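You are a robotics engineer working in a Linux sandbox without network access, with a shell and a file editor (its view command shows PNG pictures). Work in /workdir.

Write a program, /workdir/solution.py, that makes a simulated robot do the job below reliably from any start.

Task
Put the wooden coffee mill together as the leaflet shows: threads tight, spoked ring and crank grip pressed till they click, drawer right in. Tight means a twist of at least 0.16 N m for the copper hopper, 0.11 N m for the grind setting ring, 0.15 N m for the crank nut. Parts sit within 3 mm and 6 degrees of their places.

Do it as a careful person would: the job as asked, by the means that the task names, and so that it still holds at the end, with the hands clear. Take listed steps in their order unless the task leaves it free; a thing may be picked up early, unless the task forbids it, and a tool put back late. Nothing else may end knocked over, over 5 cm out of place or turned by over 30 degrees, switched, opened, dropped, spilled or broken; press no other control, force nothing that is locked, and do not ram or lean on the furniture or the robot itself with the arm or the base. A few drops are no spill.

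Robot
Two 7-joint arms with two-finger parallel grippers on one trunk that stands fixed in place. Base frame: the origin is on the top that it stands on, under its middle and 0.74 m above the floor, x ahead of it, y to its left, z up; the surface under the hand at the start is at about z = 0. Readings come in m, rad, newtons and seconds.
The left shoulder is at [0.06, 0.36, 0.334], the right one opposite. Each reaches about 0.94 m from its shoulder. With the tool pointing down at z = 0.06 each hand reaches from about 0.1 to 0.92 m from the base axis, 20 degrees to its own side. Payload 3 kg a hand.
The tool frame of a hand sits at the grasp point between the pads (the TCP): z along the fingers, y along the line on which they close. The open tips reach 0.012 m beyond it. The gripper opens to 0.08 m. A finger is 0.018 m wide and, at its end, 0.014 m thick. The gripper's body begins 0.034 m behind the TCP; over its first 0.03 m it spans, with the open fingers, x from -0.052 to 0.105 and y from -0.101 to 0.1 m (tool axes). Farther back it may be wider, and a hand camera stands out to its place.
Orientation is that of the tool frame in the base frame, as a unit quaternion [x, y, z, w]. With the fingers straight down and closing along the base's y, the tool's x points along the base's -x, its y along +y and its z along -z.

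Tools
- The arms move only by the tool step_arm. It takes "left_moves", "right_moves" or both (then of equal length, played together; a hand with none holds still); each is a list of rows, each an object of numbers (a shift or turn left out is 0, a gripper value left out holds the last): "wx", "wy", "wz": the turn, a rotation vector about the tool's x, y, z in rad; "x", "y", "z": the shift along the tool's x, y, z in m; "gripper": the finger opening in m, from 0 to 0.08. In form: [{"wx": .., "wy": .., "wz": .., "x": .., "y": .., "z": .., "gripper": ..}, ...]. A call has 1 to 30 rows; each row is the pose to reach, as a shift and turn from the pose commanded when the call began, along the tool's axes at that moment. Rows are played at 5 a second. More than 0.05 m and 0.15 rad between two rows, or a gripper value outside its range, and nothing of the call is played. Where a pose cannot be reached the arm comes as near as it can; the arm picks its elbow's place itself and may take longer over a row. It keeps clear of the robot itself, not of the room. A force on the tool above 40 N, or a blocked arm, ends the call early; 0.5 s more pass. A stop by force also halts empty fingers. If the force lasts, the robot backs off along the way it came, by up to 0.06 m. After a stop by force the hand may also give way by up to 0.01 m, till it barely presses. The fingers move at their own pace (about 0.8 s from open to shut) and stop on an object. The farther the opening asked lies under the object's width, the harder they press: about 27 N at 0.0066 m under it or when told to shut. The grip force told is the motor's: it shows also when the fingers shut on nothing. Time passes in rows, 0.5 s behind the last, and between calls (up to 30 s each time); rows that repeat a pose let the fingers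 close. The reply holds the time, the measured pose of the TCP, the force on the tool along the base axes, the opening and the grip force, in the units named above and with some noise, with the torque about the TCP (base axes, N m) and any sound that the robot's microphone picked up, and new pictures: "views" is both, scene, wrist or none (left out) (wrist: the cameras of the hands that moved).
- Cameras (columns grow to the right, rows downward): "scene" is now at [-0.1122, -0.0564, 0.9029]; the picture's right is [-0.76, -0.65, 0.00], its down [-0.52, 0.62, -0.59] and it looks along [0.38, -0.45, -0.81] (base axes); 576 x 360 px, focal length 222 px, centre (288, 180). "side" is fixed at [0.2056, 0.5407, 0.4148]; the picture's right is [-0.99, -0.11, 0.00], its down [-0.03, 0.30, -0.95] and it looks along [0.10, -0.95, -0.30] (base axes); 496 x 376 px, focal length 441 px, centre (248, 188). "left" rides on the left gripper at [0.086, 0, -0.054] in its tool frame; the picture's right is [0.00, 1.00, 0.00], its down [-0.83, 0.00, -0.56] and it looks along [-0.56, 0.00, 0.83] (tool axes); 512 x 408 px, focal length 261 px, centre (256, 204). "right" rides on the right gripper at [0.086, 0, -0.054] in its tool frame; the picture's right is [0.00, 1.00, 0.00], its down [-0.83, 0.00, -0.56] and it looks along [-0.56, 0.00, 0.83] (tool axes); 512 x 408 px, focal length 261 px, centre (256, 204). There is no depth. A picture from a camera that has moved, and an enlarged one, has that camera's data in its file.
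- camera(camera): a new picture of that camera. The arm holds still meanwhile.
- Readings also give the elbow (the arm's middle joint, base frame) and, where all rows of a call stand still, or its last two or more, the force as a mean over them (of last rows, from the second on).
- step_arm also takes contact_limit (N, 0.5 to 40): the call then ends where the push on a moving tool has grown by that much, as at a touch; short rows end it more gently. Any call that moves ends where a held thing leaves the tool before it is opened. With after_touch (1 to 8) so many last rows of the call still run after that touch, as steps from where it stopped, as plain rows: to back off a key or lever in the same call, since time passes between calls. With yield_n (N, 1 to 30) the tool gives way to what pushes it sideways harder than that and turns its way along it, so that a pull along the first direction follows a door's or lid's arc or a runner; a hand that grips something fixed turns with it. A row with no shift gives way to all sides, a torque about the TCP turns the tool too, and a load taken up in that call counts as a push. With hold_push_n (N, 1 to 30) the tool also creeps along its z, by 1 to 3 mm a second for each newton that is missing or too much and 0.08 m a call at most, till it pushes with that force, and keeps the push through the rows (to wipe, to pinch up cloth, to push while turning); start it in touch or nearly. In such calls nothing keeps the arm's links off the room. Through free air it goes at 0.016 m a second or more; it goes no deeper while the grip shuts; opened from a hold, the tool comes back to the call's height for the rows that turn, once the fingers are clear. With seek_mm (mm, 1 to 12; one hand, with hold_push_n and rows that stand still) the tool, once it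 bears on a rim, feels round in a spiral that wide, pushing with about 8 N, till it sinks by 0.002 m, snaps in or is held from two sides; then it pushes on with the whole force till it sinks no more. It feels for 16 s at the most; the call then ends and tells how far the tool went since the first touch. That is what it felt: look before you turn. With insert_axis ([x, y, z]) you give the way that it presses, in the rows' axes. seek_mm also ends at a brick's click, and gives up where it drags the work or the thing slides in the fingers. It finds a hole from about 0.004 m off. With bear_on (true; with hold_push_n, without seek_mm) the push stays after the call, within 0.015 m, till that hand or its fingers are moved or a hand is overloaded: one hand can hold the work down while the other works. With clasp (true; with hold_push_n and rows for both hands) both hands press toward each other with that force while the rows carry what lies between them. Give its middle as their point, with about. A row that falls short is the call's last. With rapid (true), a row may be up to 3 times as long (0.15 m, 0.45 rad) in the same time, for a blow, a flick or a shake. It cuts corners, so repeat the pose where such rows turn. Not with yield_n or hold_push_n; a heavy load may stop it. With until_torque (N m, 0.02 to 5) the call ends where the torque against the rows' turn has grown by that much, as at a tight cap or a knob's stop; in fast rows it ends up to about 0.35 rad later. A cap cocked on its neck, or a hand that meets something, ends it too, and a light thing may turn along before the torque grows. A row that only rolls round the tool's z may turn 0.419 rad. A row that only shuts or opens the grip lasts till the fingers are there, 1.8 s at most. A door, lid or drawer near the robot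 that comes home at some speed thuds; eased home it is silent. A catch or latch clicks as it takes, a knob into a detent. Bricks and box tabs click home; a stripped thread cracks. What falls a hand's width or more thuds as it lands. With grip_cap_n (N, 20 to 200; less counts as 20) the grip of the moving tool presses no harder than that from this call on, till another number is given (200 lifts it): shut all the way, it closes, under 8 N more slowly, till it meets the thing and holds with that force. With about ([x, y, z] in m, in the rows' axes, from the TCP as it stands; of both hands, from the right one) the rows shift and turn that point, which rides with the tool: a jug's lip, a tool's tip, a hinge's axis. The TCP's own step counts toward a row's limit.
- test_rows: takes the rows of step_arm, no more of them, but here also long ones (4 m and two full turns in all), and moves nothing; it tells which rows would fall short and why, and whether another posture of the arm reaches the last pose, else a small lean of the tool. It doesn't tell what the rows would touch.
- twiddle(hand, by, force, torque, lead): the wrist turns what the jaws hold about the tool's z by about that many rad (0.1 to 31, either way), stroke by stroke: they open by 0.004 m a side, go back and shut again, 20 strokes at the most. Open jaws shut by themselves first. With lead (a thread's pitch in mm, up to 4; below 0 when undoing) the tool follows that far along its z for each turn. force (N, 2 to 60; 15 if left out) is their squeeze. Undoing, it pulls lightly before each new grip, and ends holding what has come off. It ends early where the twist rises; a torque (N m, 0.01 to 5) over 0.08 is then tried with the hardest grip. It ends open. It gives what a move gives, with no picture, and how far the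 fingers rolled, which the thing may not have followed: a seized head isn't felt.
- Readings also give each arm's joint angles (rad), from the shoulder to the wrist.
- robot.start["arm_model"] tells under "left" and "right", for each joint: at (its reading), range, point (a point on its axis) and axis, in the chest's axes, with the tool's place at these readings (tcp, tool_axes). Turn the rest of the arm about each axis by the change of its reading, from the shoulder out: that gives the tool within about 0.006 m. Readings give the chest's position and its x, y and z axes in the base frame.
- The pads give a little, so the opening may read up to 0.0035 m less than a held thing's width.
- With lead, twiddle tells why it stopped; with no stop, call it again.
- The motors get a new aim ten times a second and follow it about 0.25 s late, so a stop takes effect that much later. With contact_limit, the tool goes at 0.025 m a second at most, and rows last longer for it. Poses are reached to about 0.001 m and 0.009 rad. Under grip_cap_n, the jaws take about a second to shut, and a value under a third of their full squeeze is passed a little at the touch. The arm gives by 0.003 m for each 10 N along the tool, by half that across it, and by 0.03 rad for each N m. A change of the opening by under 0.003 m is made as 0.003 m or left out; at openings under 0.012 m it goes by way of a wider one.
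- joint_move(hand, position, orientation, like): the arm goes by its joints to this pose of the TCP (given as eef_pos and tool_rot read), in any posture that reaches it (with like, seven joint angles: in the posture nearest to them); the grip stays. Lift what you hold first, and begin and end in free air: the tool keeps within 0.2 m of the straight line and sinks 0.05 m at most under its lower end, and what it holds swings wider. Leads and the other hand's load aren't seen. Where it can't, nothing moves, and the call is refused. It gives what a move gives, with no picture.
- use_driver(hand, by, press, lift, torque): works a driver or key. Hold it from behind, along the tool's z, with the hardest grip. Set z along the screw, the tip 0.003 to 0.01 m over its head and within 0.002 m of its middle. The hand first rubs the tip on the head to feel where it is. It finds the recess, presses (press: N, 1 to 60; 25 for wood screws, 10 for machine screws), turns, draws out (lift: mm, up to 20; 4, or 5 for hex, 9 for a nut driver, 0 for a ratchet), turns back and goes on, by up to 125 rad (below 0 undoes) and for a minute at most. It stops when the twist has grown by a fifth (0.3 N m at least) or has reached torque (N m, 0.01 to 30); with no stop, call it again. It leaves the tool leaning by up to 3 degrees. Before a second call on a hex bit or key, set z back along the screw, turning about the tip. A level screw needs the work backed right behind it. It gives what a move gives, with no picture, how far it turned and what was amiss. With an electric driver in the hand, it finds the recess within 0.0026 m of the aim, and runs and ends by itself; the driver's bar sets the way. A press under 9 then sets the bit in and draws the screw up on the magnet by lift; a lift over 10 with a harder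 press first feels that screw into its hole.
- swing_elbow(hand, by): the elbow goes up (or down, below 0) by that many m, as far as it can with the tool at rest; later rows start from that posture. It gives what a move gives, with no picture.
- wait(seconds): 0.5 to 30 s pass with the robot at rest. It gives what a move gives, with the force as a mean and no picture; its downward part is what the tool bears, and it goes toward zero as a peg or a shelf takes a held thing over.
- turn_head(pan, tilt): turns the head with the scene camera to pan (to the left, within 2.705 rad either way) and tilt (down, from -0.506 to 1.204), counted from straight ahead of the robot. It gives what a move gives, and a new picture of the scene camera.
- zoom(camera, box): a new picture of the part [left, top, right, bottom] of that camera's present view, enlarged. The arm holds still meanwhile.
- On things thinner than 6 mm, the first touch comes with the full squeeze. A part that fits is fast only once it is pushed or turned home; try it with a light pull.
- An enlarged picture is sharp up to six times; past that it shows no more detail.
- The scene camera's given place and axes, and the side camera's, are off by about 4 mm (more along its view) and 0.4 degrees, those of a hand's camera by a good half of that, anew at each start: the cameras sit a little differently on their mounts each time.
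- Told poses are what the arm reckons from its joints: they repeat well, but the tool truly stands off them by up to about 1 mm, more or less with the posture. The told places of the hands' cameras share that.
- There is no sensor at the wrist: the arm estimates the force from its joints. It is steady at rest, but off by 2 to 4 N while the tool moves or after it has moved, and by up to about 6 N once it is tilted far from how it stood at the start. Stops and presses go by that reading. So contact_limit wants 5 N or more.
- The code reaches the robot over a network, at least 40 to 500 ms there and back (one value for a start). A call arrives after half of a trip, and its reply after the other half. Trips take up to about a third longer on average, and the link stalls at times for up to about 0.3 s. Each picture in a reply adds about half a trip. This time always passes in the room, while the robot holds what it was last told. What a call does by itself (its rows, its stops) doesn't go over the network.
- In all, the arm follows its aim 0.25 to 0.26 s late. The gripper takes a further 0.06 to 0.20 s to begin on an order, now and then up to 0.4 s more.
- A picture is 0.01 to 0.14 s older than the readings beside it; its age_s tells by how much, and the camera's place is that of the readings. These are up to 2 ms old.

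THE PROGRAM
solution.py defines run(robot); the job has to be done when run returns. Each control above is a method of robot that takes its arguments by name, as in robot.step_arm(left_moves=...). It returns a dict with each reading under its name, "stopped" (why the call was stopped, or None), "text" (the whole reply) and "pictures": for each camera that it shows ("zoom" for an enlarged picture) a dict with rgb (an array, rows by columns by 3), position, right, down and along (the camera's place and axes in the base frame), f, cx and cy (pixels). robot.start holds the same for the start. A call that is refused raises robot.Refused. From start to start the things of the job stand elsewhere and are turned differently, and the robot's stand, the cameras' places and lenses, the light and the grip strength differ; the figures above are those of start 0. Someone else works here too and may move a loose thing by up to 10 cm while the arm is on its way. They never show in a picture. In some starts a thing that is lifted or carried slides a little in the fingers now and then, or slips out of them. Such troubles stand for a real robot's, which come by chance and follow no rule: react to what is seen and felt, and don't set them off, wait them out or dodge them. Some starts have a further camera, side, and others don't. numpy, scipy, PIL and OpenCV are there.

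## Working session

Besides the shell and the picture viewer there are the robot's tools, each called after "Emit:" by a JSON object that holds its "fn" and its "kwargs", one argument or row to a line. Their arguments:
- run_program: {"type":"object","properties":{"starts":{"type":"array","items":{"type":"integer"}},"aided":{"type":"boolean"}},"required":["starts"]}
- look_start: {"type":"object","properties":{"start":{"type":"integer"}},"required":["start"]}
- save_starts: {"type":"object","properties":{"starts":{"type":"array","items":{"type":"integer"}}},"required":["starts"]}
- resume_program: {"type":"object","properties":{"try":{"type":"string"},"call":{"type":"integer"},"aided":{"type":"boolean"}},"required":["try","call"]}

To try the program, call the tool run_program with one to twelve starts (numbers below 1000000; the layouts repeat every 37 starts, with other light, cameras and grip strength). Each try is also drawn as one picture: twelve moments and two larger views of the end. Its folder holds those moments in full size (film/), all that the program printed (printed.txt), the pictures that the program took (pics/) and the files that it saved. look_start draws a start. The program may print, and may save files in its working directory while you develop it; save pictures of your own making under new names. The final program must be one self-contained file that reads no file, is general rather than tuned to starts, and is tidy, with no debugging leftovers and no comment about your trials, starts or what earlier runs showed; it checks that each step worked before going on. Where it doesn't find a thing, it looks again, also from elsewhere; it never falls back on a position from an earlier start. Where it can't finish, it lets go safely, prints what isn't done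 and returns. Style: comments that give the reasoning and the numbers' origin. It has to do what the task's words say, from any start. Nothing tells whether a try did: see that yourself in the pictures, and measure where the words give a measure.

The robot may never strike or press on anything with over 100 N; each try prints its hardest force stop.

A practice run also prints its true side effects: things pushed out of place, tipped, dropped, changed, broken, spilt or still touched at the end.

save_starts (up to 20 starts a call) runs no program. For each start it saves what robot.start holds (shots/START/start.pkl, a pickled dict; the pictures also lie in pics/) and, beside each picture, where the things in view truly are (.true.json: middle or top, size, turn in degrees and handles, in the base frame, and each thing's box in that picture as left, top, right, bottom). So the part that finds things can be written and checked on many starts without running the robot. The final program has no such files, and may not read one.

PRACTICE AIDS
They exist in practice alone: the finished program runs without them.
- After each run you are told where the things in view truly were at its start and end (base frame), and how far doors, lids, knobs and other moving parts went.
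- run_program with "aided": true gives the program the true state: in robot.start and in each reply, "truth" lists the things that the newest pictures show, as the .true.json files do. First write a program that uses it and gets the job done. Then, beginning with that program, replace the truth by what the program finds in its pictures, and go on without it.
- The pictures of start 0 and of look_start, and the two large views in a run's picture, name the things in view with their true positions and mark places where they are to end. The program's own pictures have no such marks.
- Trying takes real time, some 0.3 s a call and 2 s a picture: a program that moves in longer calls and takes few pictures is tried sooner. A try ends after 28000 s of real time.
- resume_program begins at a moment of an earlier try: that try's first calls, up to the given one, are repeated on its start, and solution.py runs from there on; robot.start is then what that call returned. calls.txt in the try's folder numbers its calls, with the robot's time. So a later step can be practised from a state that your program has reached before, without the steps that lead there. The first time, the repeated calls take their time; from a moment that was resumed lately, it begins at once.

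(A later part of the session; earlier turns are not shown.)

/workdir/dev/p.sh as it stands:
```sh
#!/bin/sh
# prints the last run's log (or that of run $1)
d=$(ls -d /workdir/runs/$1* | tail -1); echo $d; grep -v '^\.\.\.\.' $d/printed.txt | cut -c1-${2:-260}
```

```bash
cd /workdir; dev/p.sh 029_start3 250 | grep -vE 'fit0|in hand|plan ' | sed -n '/===== grind/,/TROUBLE/p' | sed "s/('body'[^)]*), ('hopper'[^)]*), //" | cut -c1-230; echo; dev/p.sh 029_start25 230 | sed -n '/===== crank spacer/,$p' | head -14; sed -n '40,48p' runs/029_start21/calls.txt
```

```text
[150] ===== grind setting ring
[164] step_arm l {'contact_limit': 7.0} [ 423.2 -132.7  157.3] F [0.7, 0.4, 0.3] T [0.04, -0.06, 0.18] w 37.5 | stopped in row 14 (left hand): touch
[165] step_arm l {'contact_limit': 7.0} [ 423.2 -132.7  157.3] F [0.9, 0.5, 0.5] T [0.04, -0.08, 0.19] w 37.5 | stopped in row 3 (left hand): touch
[166] twiddle l {'by': 31, 'force': 15, 'torque': 0.2, 'lead': 1.5} [ 423.3 -133.2  152.5] F [-0.5, 1.0, -0.8] T [-0.22, -0.31, -0.13] w 58.3 | fingers rolled: 18.71 / strokes: 8 / stopped: the twist at the wrist rose to the torqu
[167] tw [('ring', 177.0, 0, [0.12, 0.14]), ('ring', -100.0, 0, [0.132, 0.152]), ('shaft', -95.0, 0, [0.058, 0.183]), ('crank', 62.0, 0, [0.0, 0.023]), ('nut', 109.0, 0, [0.0, 0.01
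[171]     open yaw 7.80 Tz -0.04 F [0.7, 1.1, -1.1] w 54.3 grip 0.0
[172]     open yaw 7.80 Tz -0.04 F [0.7, 1.2, -1.1] w 54.3 grip 0.1
[174]     shut yaw 7.80 Tz -0.01 F [0.4, -0.9, -0.7] w 37.5 grip 28.8
[175]     shut yaw 7.80 Tz -0.01 F [0.4, -0.9, -0.7] w 37.5 grip 29.2
[177]     roll yaw 6.19 Tz 0.03 F [0.7, -0.1, -0.1] w 37.5 grip 28.7
[179]     roll yaw 4.59 Tz 0.0 F [0.6, 0.7, -0.4] w 37.5 grip 28.9
[181]     roll yaw 2.75 Tz 0.21 F [0.2, 1.3, 0.3] w 37.5 grip 28.9
[183]     roll yaw 1.15 Tz 0.25 F [0.3, 0.9, -0.2] w 37.5 grip 28.5
[185]     roll yaw -0.69 Tz 0.21 F [1.4, 0.7, 0.4] w 37.5 grip 28.6
[187]     roll yaw -2.18 Tz 0.17 F [0.4, -0.8, 0.4] w 37.5 grip 28.7
[189]     roll yaw -4.24 Tz 0.1 F [0.9, 0.3, 0.2] w 37.5 grip 29.2
[191]     roll yaw -5.73 Tz 0.1 F [0.2, -0.4, -0.2] w 37.5 grip 29.1
[192]     stay yaw -5.73 Tz 0.1 F [0.2, -0.4, -0.2] w 37.5 grip 29.3
[193] probed [('ring', 164.0, 0, [0.12, 0.14]), ('ring', -113.0, 0, [0.132, 0.152]), ('shaft', -95.0, 0, [0.058, 0.183]), ('crank', 62.0, 0, [0.0, 0.023]), ('nut', 109.0, 0, [0.0, 
[195]     open yaw -6.19 Tz 0.04 F [0.6, -0.2, -0.2] w 53.7 grip 0.0
[196]     open yaw -6.19 Tz 0.04 F [0.6, -0.2, -0.1] w 53.7 grip 0.0
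[198] ===== crank spacer
[212] step_arm l {'contact_limit': 7.0} [ 423.  -131.1  186. ] F [1.0, 0.4, 1.1] T [0.11, -0.13, -0.1] w 18.1 | stopped in row 11 (left hand): touch
[213] step_arm l {'contact_limit': 7.0} [ 423.  -131.2  186. ] F [1.5, -1.9, 0.0] T [0.15, -0.11, -0.07] w 18.1 | stopped in row 4 (left hand): touch
[215] step_arm l {'contact_limit': 7.0} [ 422.1 -130.5  186.1] F [1.6, -0.8, 0.0] T [0.25, -0.11, -0.02] w 18.1 | stopped in row 5 (left hand): touch
[216] step_arm l {'contact_limit': 7.0} [ 421.8 -130.4  186.1] F [1.6, -0.5, -0.2] T [0.05, -0.16, -0.04] w 18.1 | stopped in row 4 (left hand): touch
[218] step_arm l {'contact_limit': 7.0} [ 423.8 -129.7  167.9] F [2.8, -0.3, 0.2] T [0.21, -0.1, 0.0] w 18.1 | stopped in row 15 (left hand): touch
[221] ===== crank
[225] square -1.7481120161749355 [ 424.46 -133.27   57.72] pic 26
[226] sq [('ring', 163.0, 0, [0.12, 0.14]), ('ring', -114.0, 0, [0.132, 0.152]), ('shaft', -95.0, 0, [0.058, 0.183]), ('crank', 62.0, 0, [0.0, 0.023]), ('nut', 109.0, 0, [0.0, 0.01
[239] step_arm r {'contact_limit': 7.0} [ 423.8 -132.8  183.9] F [-2.4, -1.1, 0.5] T [0.1, -0.02, 0.28] w 17.8 | stopped in row 16 (right hand): touch
[240] step_arm r {'contact_limit': 7.0} [ 423.5 -133.   183.9] F [-2.6, -1.0, -1.6] T [0.03, -0.05, 0.22] w 17.8 | stopped in row 4 (right hand): touch
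[242] step_arm r {'contact_limit': 7.0} [ 423.3 -133.1  184.1] F [-2.8, -1.6, -0.3] T [0.07, -0.06, 0.15] w 17.8 | stopped in row 4 (right hand): touch
[243] step_arm r {'contact_limit': 7.0} [ 423.3 -133.   183.3] F [-3.3, -2.3, -2.9] T [0.24, 0.01, 0.2] w 17.8 | stopped in row 4 (right hand): touch
[244] step_arm r {'contact_limit': 7.0} [ 422.9 -133.2  174.7] F [-3.2, -1.0, -1.4] T [-0.18, -0.11, 0.34] w 17.8 | stopped in row 8 (right hand): touch
[245] step_arm r {'contact_limit': 7.0} [ 423.  -133.1  174.7] F [-3.2, -1.1, -0.2] T [-0.13, 0.0, 0.25] w 17.8 | stopped in row 3 (right hand): touch
[247] ===== crank nut
[260] step_arm r {'contact_limit': 7.0} [ 424.3 -133.6  192.4] F [-3.2, -1.6, -3.0] T [-0.08, -0.03, 0.25] w 23.2 | stopped in row 12 (right hand): touch
[261] step_arm r {'contact_limit': 7.0} [ 424.3 -133.6  192.4] F [-2.9, -1.1, -3.7] T [-0.12, -0.01, 0.22] w 23.2 | stopped in row 2 (right hand): touch
[266] twiddle r {'by': 31, 'force': 15, 'torque': 0.25, 'lead': 0.8} [ 421.7 -132.9  189.5] F [-2.4, -1.8, -2.2] T [0.17, -0.19, 0.36] w 37.5 | fingers rolled: 20.071 / strokes: 7
[267] tw [('ring', 163.0, 0, [0.12, 0.14]), ('ring', -114.0, 0, [0.132, 0.152]), ('shaft', 8.0, 0, [0.058, 0.183]), ('crank', 98.0, 8, [0.152, 0.186]), ('nut', -62.0, 0, [0.174, 0.
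[271]     open yaw 126.25 Tz 0.36 F [-1.8, -1.0, -1.8] w 37.5 grip 0.1
[272]     open yaw 126.25 Tz 0.36 F [-1.8, -1.0, -1.8] w 37.5 grip 0.0
[274]     shut yaw 126.25 Tz 0.37 F [-1.3, -0.5, -1.2] w 24.0 grip 29.3
[275]     shut yaw 126.25 Tz 0.37 F [-1.3, -0.5, -1.2] w 24.0 grip 29.4
[277]     roll yaw 124.56 Tz 0.36 F [-2.8, -0.3, -0.7] w 24.0 grip 29.2
[279]     roll yaw 122.77 Tz 0.31 F [-2.8, 0.3, -0.6] w 24.0 grip 29.1
[281]     roll yaw 121.08 Tz 0.33 F [-4.1, -0.8, -3.2] w 24.0 grip 28.7
[283]     roll yaw 119.49 Tz 0.34 F [-2.6, -0.4, -2.4] w 24.0 grip 29.0
[285]     roll yaw 117.58 Tz 0.35 F [-1.9, -1.1, -0.7] w 24.0 grip 28.8
[287]     roll yaw 115.89 Tz 0.34 F [-3.2, -0.2, -2.3] w 24.0 grip 29.1
[289]     roll yaw 114.24 Tz 0.15 F [-1.5, -1.4, -2.9] w 24.0 grip 28.8
[291]     roll yaw 112.43 Tz 0.24 F [-2.9, -0.3, -1.7] w 24.0 grip 28.7
[292]     stay yaw 112.43 Tz 0.23 F [-2.8, -0.3, -1.8] w 24.0 grip 29.1
[293] probed [('ring', 163.0, 0, [0.12, 0.14]), ('ring', -114.0, 0, [0.132, 0.152]), ('shaft', 7.0, 1, [0.058, 0.183]), ('crank', 98.0, 7, [0.152, 0.186]), ('nut', -76.0, 1, [0.174
[295]     open yaw 112.43 Tz 0.22 F [-2.9, -0.3, -1.9] w 38.9 grip 0.0
[296]     open yaw 112.43 Tz 0.22 F [-3.0, -0.3, -1.9] w 38.9 grip 0.0
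[361] TROUBLE the crank does not point as in the leaflet

[193] ===== crank spacer
[193] plan crank spacer left cost 4.0+1.5 w20 pitch -20 in way [] uses [('l', 1.8), ('l', 1.5), ('r', 2.2)] 2.0s
[197]   fit023 crank spacer at [105.32  89.67  -0.06] yaw 101.0 tilt 0.0 share 0.96
[203] joint_move l {} [ 401.3 -104.5  210.2] F [0.3, 0.6, -1.6] T [-0.19, -0.15, -0.11] w 0.0 | stopped (left hand): the held thing left the tool; the commanded pose is now the measured one
[203] TROUBLE the crank spacer slipped out of the fingers
[206]   truth crank spacer ([0.411, -0.109, 0.162], -121.0, 90, [0.149, 0.174])
[210] joint_move r {} [ 429.2 -115.5  144.3] F [-0.1, 0.1, 4.5] T [-0.02, -0.16, 0.12] w 34.4 | stopped (right hand): the force on the tool passed its limit at 40 N (the readings are from after the stop); the commanded pose is now
[210] TROUBLE the right arm was stopped on its way
[213]   truth crank spacer ([0.411, -0.109, 0.162], -122.0, 90, [0.149, 0.174])
[214] joint_move r {} [ 429.  -115.4  143.9] F [0.5, 0.6, 3.5] T [-0.1, -0.17, 0.09] w 34.2 | stopped (right hand): the force on the tool passed its limit at 44 N (the readings are from after the stop); the commanded pose is now t
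[214] TROUBLE the right arm was stopped on its way
[217]   truth crank spacer ([0.41, -0.109, 0.162], -122.0, 90, [0.149, 0.174])
[219] joint_move r {} [ 432.5 -115.2  145.3] F [-0.7, 0.8, 1.5] T [-0.08, -0.2, 0.06] w 34.4 | stopped (right hand): the force on the tool passed its limit at 40 N (the readings are from after the stop); the commanded pose is now 
[219] TROUBLE the right arm was stopped on its way
40 85.5 s joint_move
41 86.7 s step_arm
42 87.0 s zoom
43 88.2 s step_arm
44 91.0 s step_arm
45 92.8 s step_arm
46 94.8 s step_arm
47 99.9 s joint_move
48 100.2 s camera
```

View /workdir/runs/029_start21/film.png

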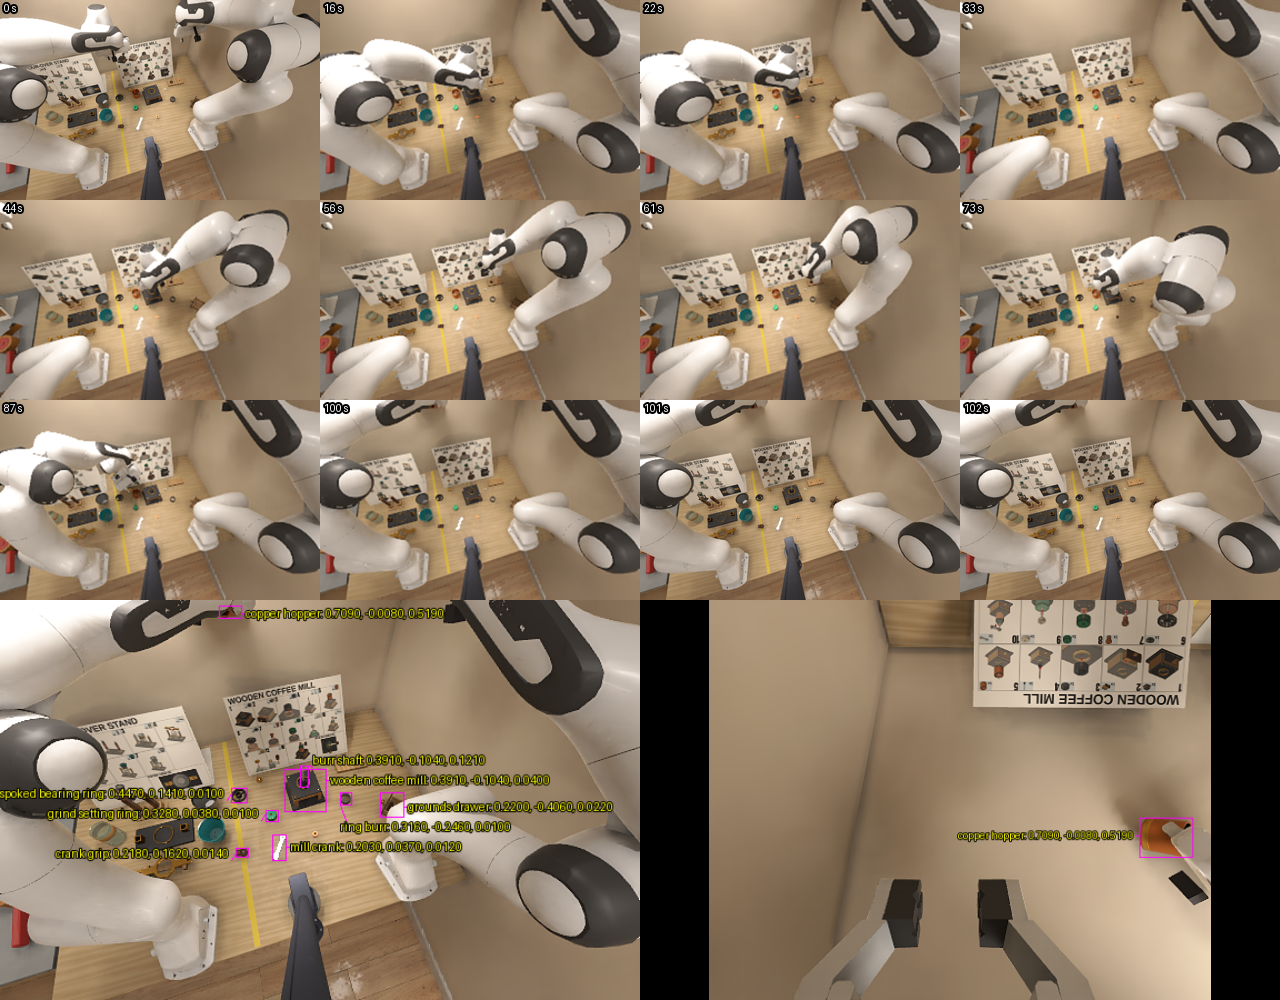

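```bash
cd /workdir; wc -l dev/src/*.py dev/*.py; cat dev/src/10_geom.py dev/src/15_solids.py dev/src/20_parts.py
```

```text
   145 dev/src/10_geom.py
   149 dev/src/15_solids.py
   148 dev/src/20_parts.py
   355 dev/src/30_arm.py
   178 dev/src/40_vision.py
   156 dev/src/50_cell.py
   201 dev/src/55_planning.py
   183 dev/src/60_handling.py
   386 dev/src/70_job.py
    35 dev/feas.py
   104 dev/hooks.py
    22 dev/kin0.py
    24 dev/layouts.py
    19 dev/lib.py
    50 dev/meas.py
     9 dev/mkstate.py
     9 dev/mont.py
    30 dev/off.py
    18 dev/ortho.py
     1 dev/st.py
     1 dev/state.py
     8 dev/t.py
    47 dev/t2.py
    14 dev/t3.py
    24 dev/t4.py
    17 dev/tile.py
    10 dev/truth.py
    54 dev/wire.py
    15 dev/wire2.py
    18 dev/x1.py
    35 dev/x2.py
    20 dev/x3.py
    21 dev/x4.py
     7 dev/x5.py
    52 dev/x6.py
    32 dev/x7.py
    44 dev/x8.py
    46 dev/x9.py
    68 dev/x_cell.py
    37 dev/x_kin.py
    66 dev/x_lib.py
  2858 total
import copy
import itertools
import re
from types import SimpleNamespace

import cv2
import numpy as np
from scipy import ndimage
from scipy.optimize import least_squares
from scipy.spatial import cKDTree
from scipy.spatial.transform import Rotation

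# --------------------------------------------------------------------------------------
# Geometry. A pose is a 4 x 4 matrix; lengths are in metres, angles in radians.
# --------------------------------------------------------------------------------------
MM = 0.001
DEG = np.pi / 180
UP = np.array([0.0, 0.0, 1.0])


class Trouble(Exception):
    """A step did not work out; the message says what was seen or felt."""


def turn(axis, angle):
    """Rotation matrices about coordinate axis 0, 1 or 2, for any array of angles."""
    angle = np.asarray(angle, float)
    i, j = (axis + 1) % 3, (axis + 2) % 3
    rot = np.zeros(angle.shape + (3, 3))
    rot[..., axis, axis] = 1
    rot[..., i, i] = rot[..., j, j] = np.cos(angle)
    rot[..., j, i] = np.sin(angle)
    rot[..., i, j] = -np.sin(angle)
    return rot


def pose(place=(0, 0, 0), rot=np.eye(3)):
    matrix = np.eye(4)
    matrix[:3, :3], matrix[:3, 3] = rot, place
    return matrix


def upright(x, y, z=0.0, yaw=0.0):
    return pose((x, y, z), turn(2, yaw))


def inverse(frame):
    return pose(-frame[:3, :3].T @ frame[:3, 3], frame[:3, :3].T)


def carry(frame, points):
    """Points given in a frame, expressed in that frame's parent."""
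    return np.asarray(points, float) @ frame[:3, :3].T + frame[:3, 3]


def shifted(frame, by):
    return pose(frame[:3, 3] + by, frame[:3, :3])


def swung(frame, centre, rotvec):
    """The frame after a turn about a point."""
    rot = Rotation.from_rotvec(rotvec).as_matrix()
    return pose(centre + rot @ (frame[:3, 3] - centre), rot @ frame[:3, :3])


def rotvec_of(rot):
    return Rotation.from_matrix(rot).as_rotvec()


def wrap(angle, period=2 * np.pi):
    return (angle + period / 2) % period - period / 2


def yaw_of(frame):
    return np.arctan2(frame[1, 0], frame[0, 0])


def tilt_of(frame):
    return np.arccos(np.clip(frame[2, 2], -1, 1))


def norm(vectors):
    return np.linalg.norm(vectors, axis=-1)


def unit(vectors):
    return vectors / np.maximum(norm(vectors), 1e-12)[..., None]


def hand_rot(yaw, pitch=0.0):
    """Fingers down with the camera on the robot's side at yaw 0; pitch lifts the camera."""
    return turn(2, yaw) @ turn(1, pitch) @ np.diag([-1.0, 1.0, -1.0])


def between(start, end, step, step_angle):
    """Evenly spaced poses on the straight way from start (left out) to end."""
    shift = end[:3, 3] - start[:3, 3]
    spin = rotvec_of(end[:3, :3] @ start[:3, :3].T)
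    count = max(1, int(np.ceil(max(norm(shift) / step, norm(spin) / step_angle) - 1e-6)))
    return [shifted(swung(start, start[:3, 3], spin * k / count), shift * k / count)
            for k in range(1, count + 1)]


def along(way, step, step_angle):
    """A list of poses with the gaps filled in."""
    return way[:1] + [frame for a, b in zip(way, way[1:]) for frame in between(a, b, step, step_angle)]


def swept(frames, balls):
    """Where balls (x, y, z, radius) come to be at each of these poses, as one array."""
    frames = np.asarray(frames)
    centres = balls[:, :3] @ np.swapaxes(frames[:, :3, :3], 1, 2) + frames[:, None, :3, 3]
    return np.c_[centres.reshape(-1, 3), np.tile(balls[:, 3], len(frames))]


class Blocks:
    """Obstacles: boxes whose upright edges may be rounded, which covers cylinders too."""

    def __init__(self, blocks):
        """blocks: (pose of the middle, half sizes, rounding radius) each."""
        self.into = np.array([inverse(frame)[:3] for frame, _, _ in blocks])
        self.half = np.array([half for _, half, _ in blocks], float)
        self.round = np.array([radius for _, _, radius in blocks], float)

    def distances(self, points):
        """Distance from each point to each block."""
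        points = np.asarray(points)
        local = points.reshape(-1, 3) @ self.into[:, :, :3].reshape(-1, 3).T
        out = np.maximum(abs(local.reshape(-1, len(self.half), 3) + self.into[:, :, 3]) - self.half, 0)
        side = np.maximum(np.hypot(out[..., 0], out[..., 1]) - self.round, 0)
        return np.hypot(side, out[..., 2]).reshape(points.shape[:-1] + (-1,))

    def distance(self, points):
        return self.distances(points).min(-1)


def box_block(frame, x, y, z):
    """The block that spans these ranges in a frame."""
    span = np.array([x, y, z], float)
    return frame @ pose(span.mean(1)), np.diff(span)[:, 0] / 2, 0.0


def round_block(frame, radius, z):
    return frame @ pose((0, 0, np.mean(z))), (0, 0, (z[1] - z[0]) / 2), radius


# --------------------------------------------------------------------------------------
# Shapes. A part is a few turned solids and bricks; from them come the edges that a camera
# should see and what they hide.
# --------------------------------------------------------------------------------------
class Lathe:
    """A turned solid, from its half section: (radius, height) in mm, anticlockwise."""
    AROUND = np.linspace(0, 2 * np.pi, 40, endpoint=False)

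    def __init__(self, section, frame=np.eye(4), colour=None):
        self.frame, self.colour = frame, colour
        self.start = np.array(section, float) * MM
        self.run = np.roll(self.start, -1, 0) - self.start
        self.normal = unit(self.run[:, ::-1] * (1, -1))
        before = np.roll(self.normal, 1, 0)
        # A bend of under 35 degrees stands for a smooth curve and draws no line.
        self.sharp = ((before * self.normal).sum(1) < np.cos(35 * DEG)) & (self.start[:, 0] > 0)
        self.outward = unit(before + self.normal)

    @staticmethod
    def spun(section, angles):
        """Section points (n, 2) turned to angles (n, m) or (m,)."""
        radius, height = section[:, :1], section[:, 1:]
        return np.stack(np.broadcast_arrays(radius * np.cos(angles), radius * np.sin(angles), height), -1)

    def edges(self, eye):
        """Points on rims and outlines, the edge's direction there, and the way out of the solid."""
        rims = self.spun(self.start[self.sharp], self.AROUND)
        parts = [(rims, np.cross(UP, rims), self.spun(self.outward[self.sharp], self.AROUND))]
        # An outline runs where the line of sight grazes the surface.
        counts = np.where(abs(self.normal[:, 0]) > 0.05, np.clip(norm(self.run) / 0.002, 1, 16), 0)
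        side = np.repeat(np.arange(len(counts)), counts.astype(int))
        share = np.concatenate([(np.arange(n) + 0.5) / max(n, 1) for n in counts.astype(int)])
        on, normal = self.start[side] + share[:, None] * self.run[side], self.normal[side]
        cosine = (on[:, 0] - normal[:, 1] * (eye[2] - on[:, 1]) / normal[:, 0]) / np.hypot(*eye[:2])
        real = (abs(cosine) < 1) & (on[:, 0] > 0)
        angles = np.arctan2(eye[1], eye[0]) + np.arccos(cosine[real])[:, None] * (1, -1)
        points, normals = self.spun(on[real], angles), self.spun(normal[real], angles)
        parts.append((points, np.cross(normals, points - eye), normals))
        return [np.vstack([part[k].reshape(-1, 3) for part in parts]) for k in range(3)]

    def hits(self, eye, rays):
        """For each ray, the share of its length at which it first meets the solid."""
        a, b = self.normal.T
        offset = (self.normal * self.start).sum(1) - b * eye[2]
        flat, rise = rays[:, :2], rays[:, 2:]
        square = a ** 2 * (flat ** 2).sum(1)[:, None] - (b * rise) ** 2
        linear = a ** 2 * (flat @ eye[:2])[:, None] + offset * b * rise
        root = np.sqrt(np.maximum(linear ** 2 - square * (a ** 2 * (eye[:2] @ eye[:2]) - offset ** 2), 0))
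        share = (-linear + np.array([root, -root])) / np.where(square == 0, 1e-20, square)
        radius = np.hypot(eye[0] + share * rays[:, :1], eye[1] + share * rays[:, 1:2]) - self.start[:, 0]
        height = eye[2] + share * rise - self.start[:, 1]
        on_side = (radius * self.run[:, 0] + height * self.run[:, 1]) / (self.run ** 2).sum(1)
        real = (abs(radius * a + height * b) < 1e-6) & (on_side >= 0) & (on_side <= 1) & (share > 0)
        return np.where(real, share, np.inf).min((0, 2))

    def skin(self):
        """Points all over the surface."""
        return self.spun(self.start + self.run / 2, self.AROUND[::2]).reshape(-1, 3)

    def reach(self, direction):
        """How far the solid extends in a direction."""
        return (self.start @ (norm(direction[:2]), direction[2])).max()


class Brick:
    """A box that spans these x, y and z ranges (mm)."""

    def __init__(self, x, y, z, colour=None):
        span = np.array([x, y, z], float) * MM
        self.frame, self.colour = pose(span.mean(1)), colour
        self.half = np.diff(span)[:, 0] / 2

    def edges(self, eye):
        points, directions, outward = [], [], []
        for axis, signs in itertools.product(range(3), itertools.product((-1, 1), repeat=2)):
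            count = int(np.clip(self.half[axis] / 0.001, 2, 22))
            corner = np.tile(np.insert(np.array(signs, float), axis, 0), (count, 1))
            outward.append(unit(corner))
            corner[:, axis] = (2 * np.arange(count) + 1) / count - 1
            points.append(corner * self.half)
            directions.append(np.tile(np.eye(3)[axis], (count, 1)))
        return np.vstack(points), np.vstack(directions), np.vstack(outward)

    def hits(self, eye, rays):
        shares = (np.array([-self.half, self.half])[:, None] - eye) / np.where(rays == 0, 1e-20, rays)
        enter, leave = shares.min(0).max(1), shares.max(0).min(1)
        return np.where((enter < leave) & (leave > 0), np.maximum(enter, 0), np.inf)

    def skin(self):
        grid = np.array(list(itertools.product((-1, -0.6, -0.2, 0.2, 0.6, 1), repeat=3)))
        return grid[(abs(grid) == 1).sum(1) == 1] * self.half

    def reach(self, direction):
        return self.half @ abs(direction)


class Ball:
    """A ball of this radius whose middle is at this height (mm)."""

    def __init__(self, radius, height, colour=None):
        self.radius, self.frame, self.colour = radius * MM, pose((0, 0, height * MM)), colour

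    def edges(self, eye):
        across = unit(np.cross(eye, (0.3, 0.5, 0.8)))
        ring = np.c_[np.cos(Lathe.AROUND), np.sin(Lathe.AROUND)] @ [across, np.cross(unit(eye), across)]
        sine = self.radius / norm(eye)
        normals = ring * np.sqrt(1 - sine ** 2) + unit(eye) * sine
        return normals * self.radius, np.cross(ring, eye), normals

    def hits(self, eye, rays):
        square, linear = (rays ** 2).sum(1), rays @ eye
        under = linear ** 2 - square * (eye @ eye - self.radius ** 2)
        return np.where(under > 0, (-linear - np.sqrt(abs(under))) / square, np.inf)

    def skin(self):
        return unit(Brick((-1, 1), (-1, 1), (-1, 1)).skin()) * self.radius

    def reach(self, direction):
        return self.radius


class Wire:
    """Straight edges, each given by its two ends (mm); they hide nothing."""

    def __init__(self, ends):
        self.frame, self.colour = np.eye(4), None
        start, end = np.array(ends, float).transpose(1, 0, 2) * MM
        self.points = np.linspace(start, end, 14).reshape(-1, 3)
        self.directions = np.tile(end - start, (14, 1))

    def edges(self, eye):
        return self.points, self.directions, 0 * self.points

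    def hits(self, eye, rays):
        return np.full(len(rays), np.inf)

    def skin(self):
        return self.points


def hidden(eye, points, solids):
    """Which points lie behind one of the (solid, pose of its part) pairs."""
    behind = np.zeros(len(points), bool)
    for solid, frame in solids:
        into = inverse(frame @ solid.frame)
        behind |= solid.hits(carry(into, eye), (points - eye) @ into[:3, :3].T) < 0.999
    return behind



class Model:
    """The shape of a part. Its origin is under its middle as it stands upright."""

    def __init__(self, name, solids, bulk=None, round_=True):
        self.name, self.solids, self.round = name, solids, round_
        self.skin = np.vstack([carry(solid.frame, solid.skin()) for solid in solids])
        self.low, self.high = self.skin.min(0), self.skin.max(0)
        self.middle, self.size = (self.low + self.high) / 2, norm(self.high - self.low)
        self.radius, self.height = norm(self.skin[:, :2]).max(), self.high[2]
        if round_:
            self.middle[:2] = 0
            self.size = np.hypot(2 * self.radius, self.height)
        # As an obstacle it is a few blocks, as a load a few balls.
        self.bulk = bulk or [round_block(np.eye(4), self.radius, (0, self.height))]
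        cells = np.unique(np.round(self.skin / 0.025), axis=0, return_inverse=True)[1].ravel()
        groups = [self.skin[cells == k] for k in range(cells.max() + 1)]
        self.balls = np.array([[*g.mean(0), norm(g - g.mean(0)).max() + MM] for g in groups])

    def resting(self, rot):
        """The pose in which the part, turned like this, has its middle over the origin and touches the table."""
        depth = max(solid.reach(solid.frame[:3, :3].T @ -rot[2]) - rot[2] @ solid.frame[:3, 3]
                    for solid in self.solids)
        return pose(np.r_[-(rot @ self.middle)[:2], depth], rot)


def joined(name, members):
    """One model made of (model, pose) members."""
    solids = []
    for model, frame in members:
        for solid in map(copy.copy, model.solids):
            solid.frame = frame @ solid.frame
            solids.append(solid)
    return Model(name, solids, round_=False)


def box(x, y, z):
    return box_block(np.eye(4), *np.array([x, y, z]) * MM)


def drum(radius, z, x=0):
    return round_block(pose((x * MM, 0, 0)), radius * MM, np.array(z) * MM)


def tube(inner, outer, low, high, chamfer=0.7):
    c = chamfer
    return [(inner + c, low), (outer - c, low), (outer, low + c), (outer, high - c),
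            (outer - c, high), (inner + c, high), (inner, high - c), (inner, low + c)]


def lid(inner, outer, high, chamfer=0.7):
    """The chamfered top of a section, from the outside in."""
    return tube(inner, outer, 0, high, chamfer)[3:7]


def pin(radius, low, high, chamfer=0.7):
    return [(radius, low), (radius, high - chamfer), (radius - chamfer, high), (0, high)]


# Colours as the cameras show them beside a table of TABLE_COLOUR.
TABLE_COLOUR = (200, 160, 108)
BLACK, GREY, STEEL, CREAM = (58, 50, 46), (88, 76, 66), (172, 148, 122), (205, 182, 148)
WALNUT, ROSEWOOD, BEECH = (120, 74, 38), (88, 52, 36), (170, 118, 64)
COPPER, BRASS, GREEN = (186, 92, 40), (196, 136, 44), (40, 112, 56)

# All sizes in mm, measured by laying these shapes on enlarged pictures of the parts.
# The mill opens to its -y. The drawer's knob is at its -y, the crank's hub is its origin.
MILL = Model("mill body", [
    Brick((-64.8, 64.8), (-64.8, 64.8), (0, 9.7), BLACK), Brick((-52, 52), (-52, 52), (63.5, 70), GREY),
    Brick((-52, -38.2), (-52, 52), (10, 63.5), WALNUT), Brick((38.2, 52), (-52, 52), (10, 63.5), WALNUT),
    Brick((-38.2, 38.2), (-52, 52), (48, 63.5), WALNUT), Brick((-38.2, 38.2), (40, 52), (10, 48), WALNUT),
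    Lathe([(21.4, 70), (25.6, 70)] + lid(21.4, 25.6, 80, 1), colour=BRASS),
    Lathe([(0, 70), (4.5, 70), (0, 70.05)], colour=BLACK)]
    + [Lathe([(0, 70), (3.3, 70), (2.3, 71.4), (0, 72)], pose((x, y, 0)), BRASS)
       for x, y in itertools.product((-0.0433, 0.0433), repeat=2)],
    [box((-65, 65), (-65, 65), (0, 10)), box((-52, 52), (-52, 52), (0, 70)), drum(25.6, (0, 80))], False)
DRAWER = Model("drawer", [
    Brick((-37, 37), (-32, 56.5), (0, 4), BEECH), Brick((-37, -33.3), (-32, 56.5), (0, 34.7), BEECH),
    Brick((33.3, 37), (-32, 56.5), (0, 34.7), BEECH), Brick((-37, 37), (52.8, 56.5), (0, 34.7), BEECH),
    Brick((-37, 37), (-32, -28.3), (0, 34.7), BEECH), Brick((-44, 44), (-37.7, -32), (0, 44), ROSEWOOD),
    Lathe([(0, 0), (4, 0), (4, 8.2), (9, 11.8), (9, 15.5), (5, 18.9), (0, 19.5)],
          pose((0, -0.0377, 0.019), turn(0, np.pi / 2)), BRASS)],
    [box((-37, 37), (-32, 57), (0, 35)), box((-44, 44), (-38, -32), (0, 44)),
     box((-9, 9), (-57, -38), (10, 28))], False)
BURR = Model("ring burr", [Lathe(tube(15, 21, 0, 20, 1), colour=GREY)])
SHAFT = Model("burr shaft", [
    Lathe([(0, 0), (3.3, 0), (4, 0.7), (4, 14), (13.8, 14), (13.8, 17.7), (6.6, 33.8), (0, 33.8)], colour=GREY),
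    Lathe([(0, 33.8), (4, 33.8), (4, 103.5), (0, 103.5)], colour=STEEL),
    Lathe([(0, 112.5)] + pin(2.45, 112.5, 125, 0.9), colour=STEEL)],
    [drum(14, (0, 34)), drum(4, (0, 125))])
SQUARE = Model("shaft's square", [Brick((-2.65, 2.65), (-2.65, 2.65), (103.5, 112.5), STEEL)], round_=False)
HOLDER = Model("shaft holder", [      # its origin is under the hole for the shaft
    Brick((-30, 100), (-28, 28), (0, 16.2), BEECH),
    Lathe([(0, 16.2)] + pin(3.7, 16.2, 28, 0.3), pose((0.07, 0, 0)), BEECH)],
    [box((-30, 100), (-28, 28), (0, 16)), drum(4, (0, 28), 70)], False)
HOPPER = Model("copper hopper", [
    Lathe([(26, 0), (29.6, 0)] + lid(26, 29.6, 55) + [(26, 29), (18, 21.5), (18, 20.5), (26, 20.5)],
          colour=COPPER)])
SPOKED = Model("spoked ring", [
    Lathe([(22.1, 0), (25.6, 0), (25.6, 5), (28.9, 5), (29.6, 5.7)] + lid(22.1, 29.6, 12), colour=BLACK),
    Lathe(tube(7.3, 11.6, 3, 20), colour=BLACK)], [drum(29.6, (0, 12)), drum(11.6, (0, 20))])
BUSH = Model("bronze bush", [
    Lathe([(4.3, 0), (6.3, 0), (6.9, 0.6), (6.9, 15.2), (9.3, 15.2), (10, 15.9)] + lid(4.3, 10, 23),
          colour=COPPER)])
SETTING = Model("grind setting ring", [
    Lathe([(12, 0), (19.9, 0), (19.9, 15.5), (18.9, 16.2), (19.4, 16.8)] + lid(4.4, 19.4, 20)
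          + [(4.4, 16), (12, 16)], colour=GREEN)])
SPACER = Model("crank spacer", [Lathe(tube(4.4, 10, 0, 9), colour=CREAM)])
CRANK_LENGTH = 0.072
CRANK = Model("crank", [
    Brick((-9, -3.25), (-9, 9), (0, 10), STEEL), Brick((3.25, 9), (-9, 9), (0, 10), STEEL),
    Brick((-3.25, 3.25), (-9, -3.25), (0, 10), STEEL), Brick((-3.25, 3.25), (3.25, 9), (0, 10), STEEL),
    Brick((9, 66), (-6.7, 6.7), (1.2, 8.7), STEEL),
    Lathe([(0, 0), (9, 0), (9, 10)] + pin(3.5, 10, 23), pose((CRANK_LENGTH, 0, 0)), STEEL)],
    [box((-9, 81), (-9, 9), (0, 10)), drum(3.5, (0, 23), 72)], False)
NUT = Model("crank nut", [
    Lathe([(2.5, 0), (6.1, 0), (6.1, 4), (12.2, 4), (12.2, 13.5), (11.5, 14), (8.6, 14), (7.8, 15.6),
           (6.4, 16.9), (4.6, 17.8), (2.4, 18.3), (0, 18.5), (0, 12), (2.5, 12)], colour=BRASS)])
GRIP = Model("crank grip", [
    Lathe([(3.9, 0), (11.3, 0), (12, 0.7), (12, 15.2), (0, 15.2), (0, 13), (3.9, 13)], colour=ROSEWOOD),
    Ball(14.4, 23.5, ROSEWOOD)])


class Thing:
    """A part, and where it is believed to be (None: not known)."""

    def __init__(self, model, frame=None):
        self.model, self.frame = model, frame
        self.hint = None        # where it was when it got lost

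    def lose(self, place):
        self.frame, self.hint = None, place

    @property
    def middle(self):
        return carry(self.frame, self.model.middle)

    @property
    def blocks(self):
        return [(self.frame @ middle, half, radius) for middle, half, radius in self.model.bulk]

    @property
    def lies(self):
        return tilt_of(self.frame) > 0.5

    def __str__(self):
        return self.model.name
```

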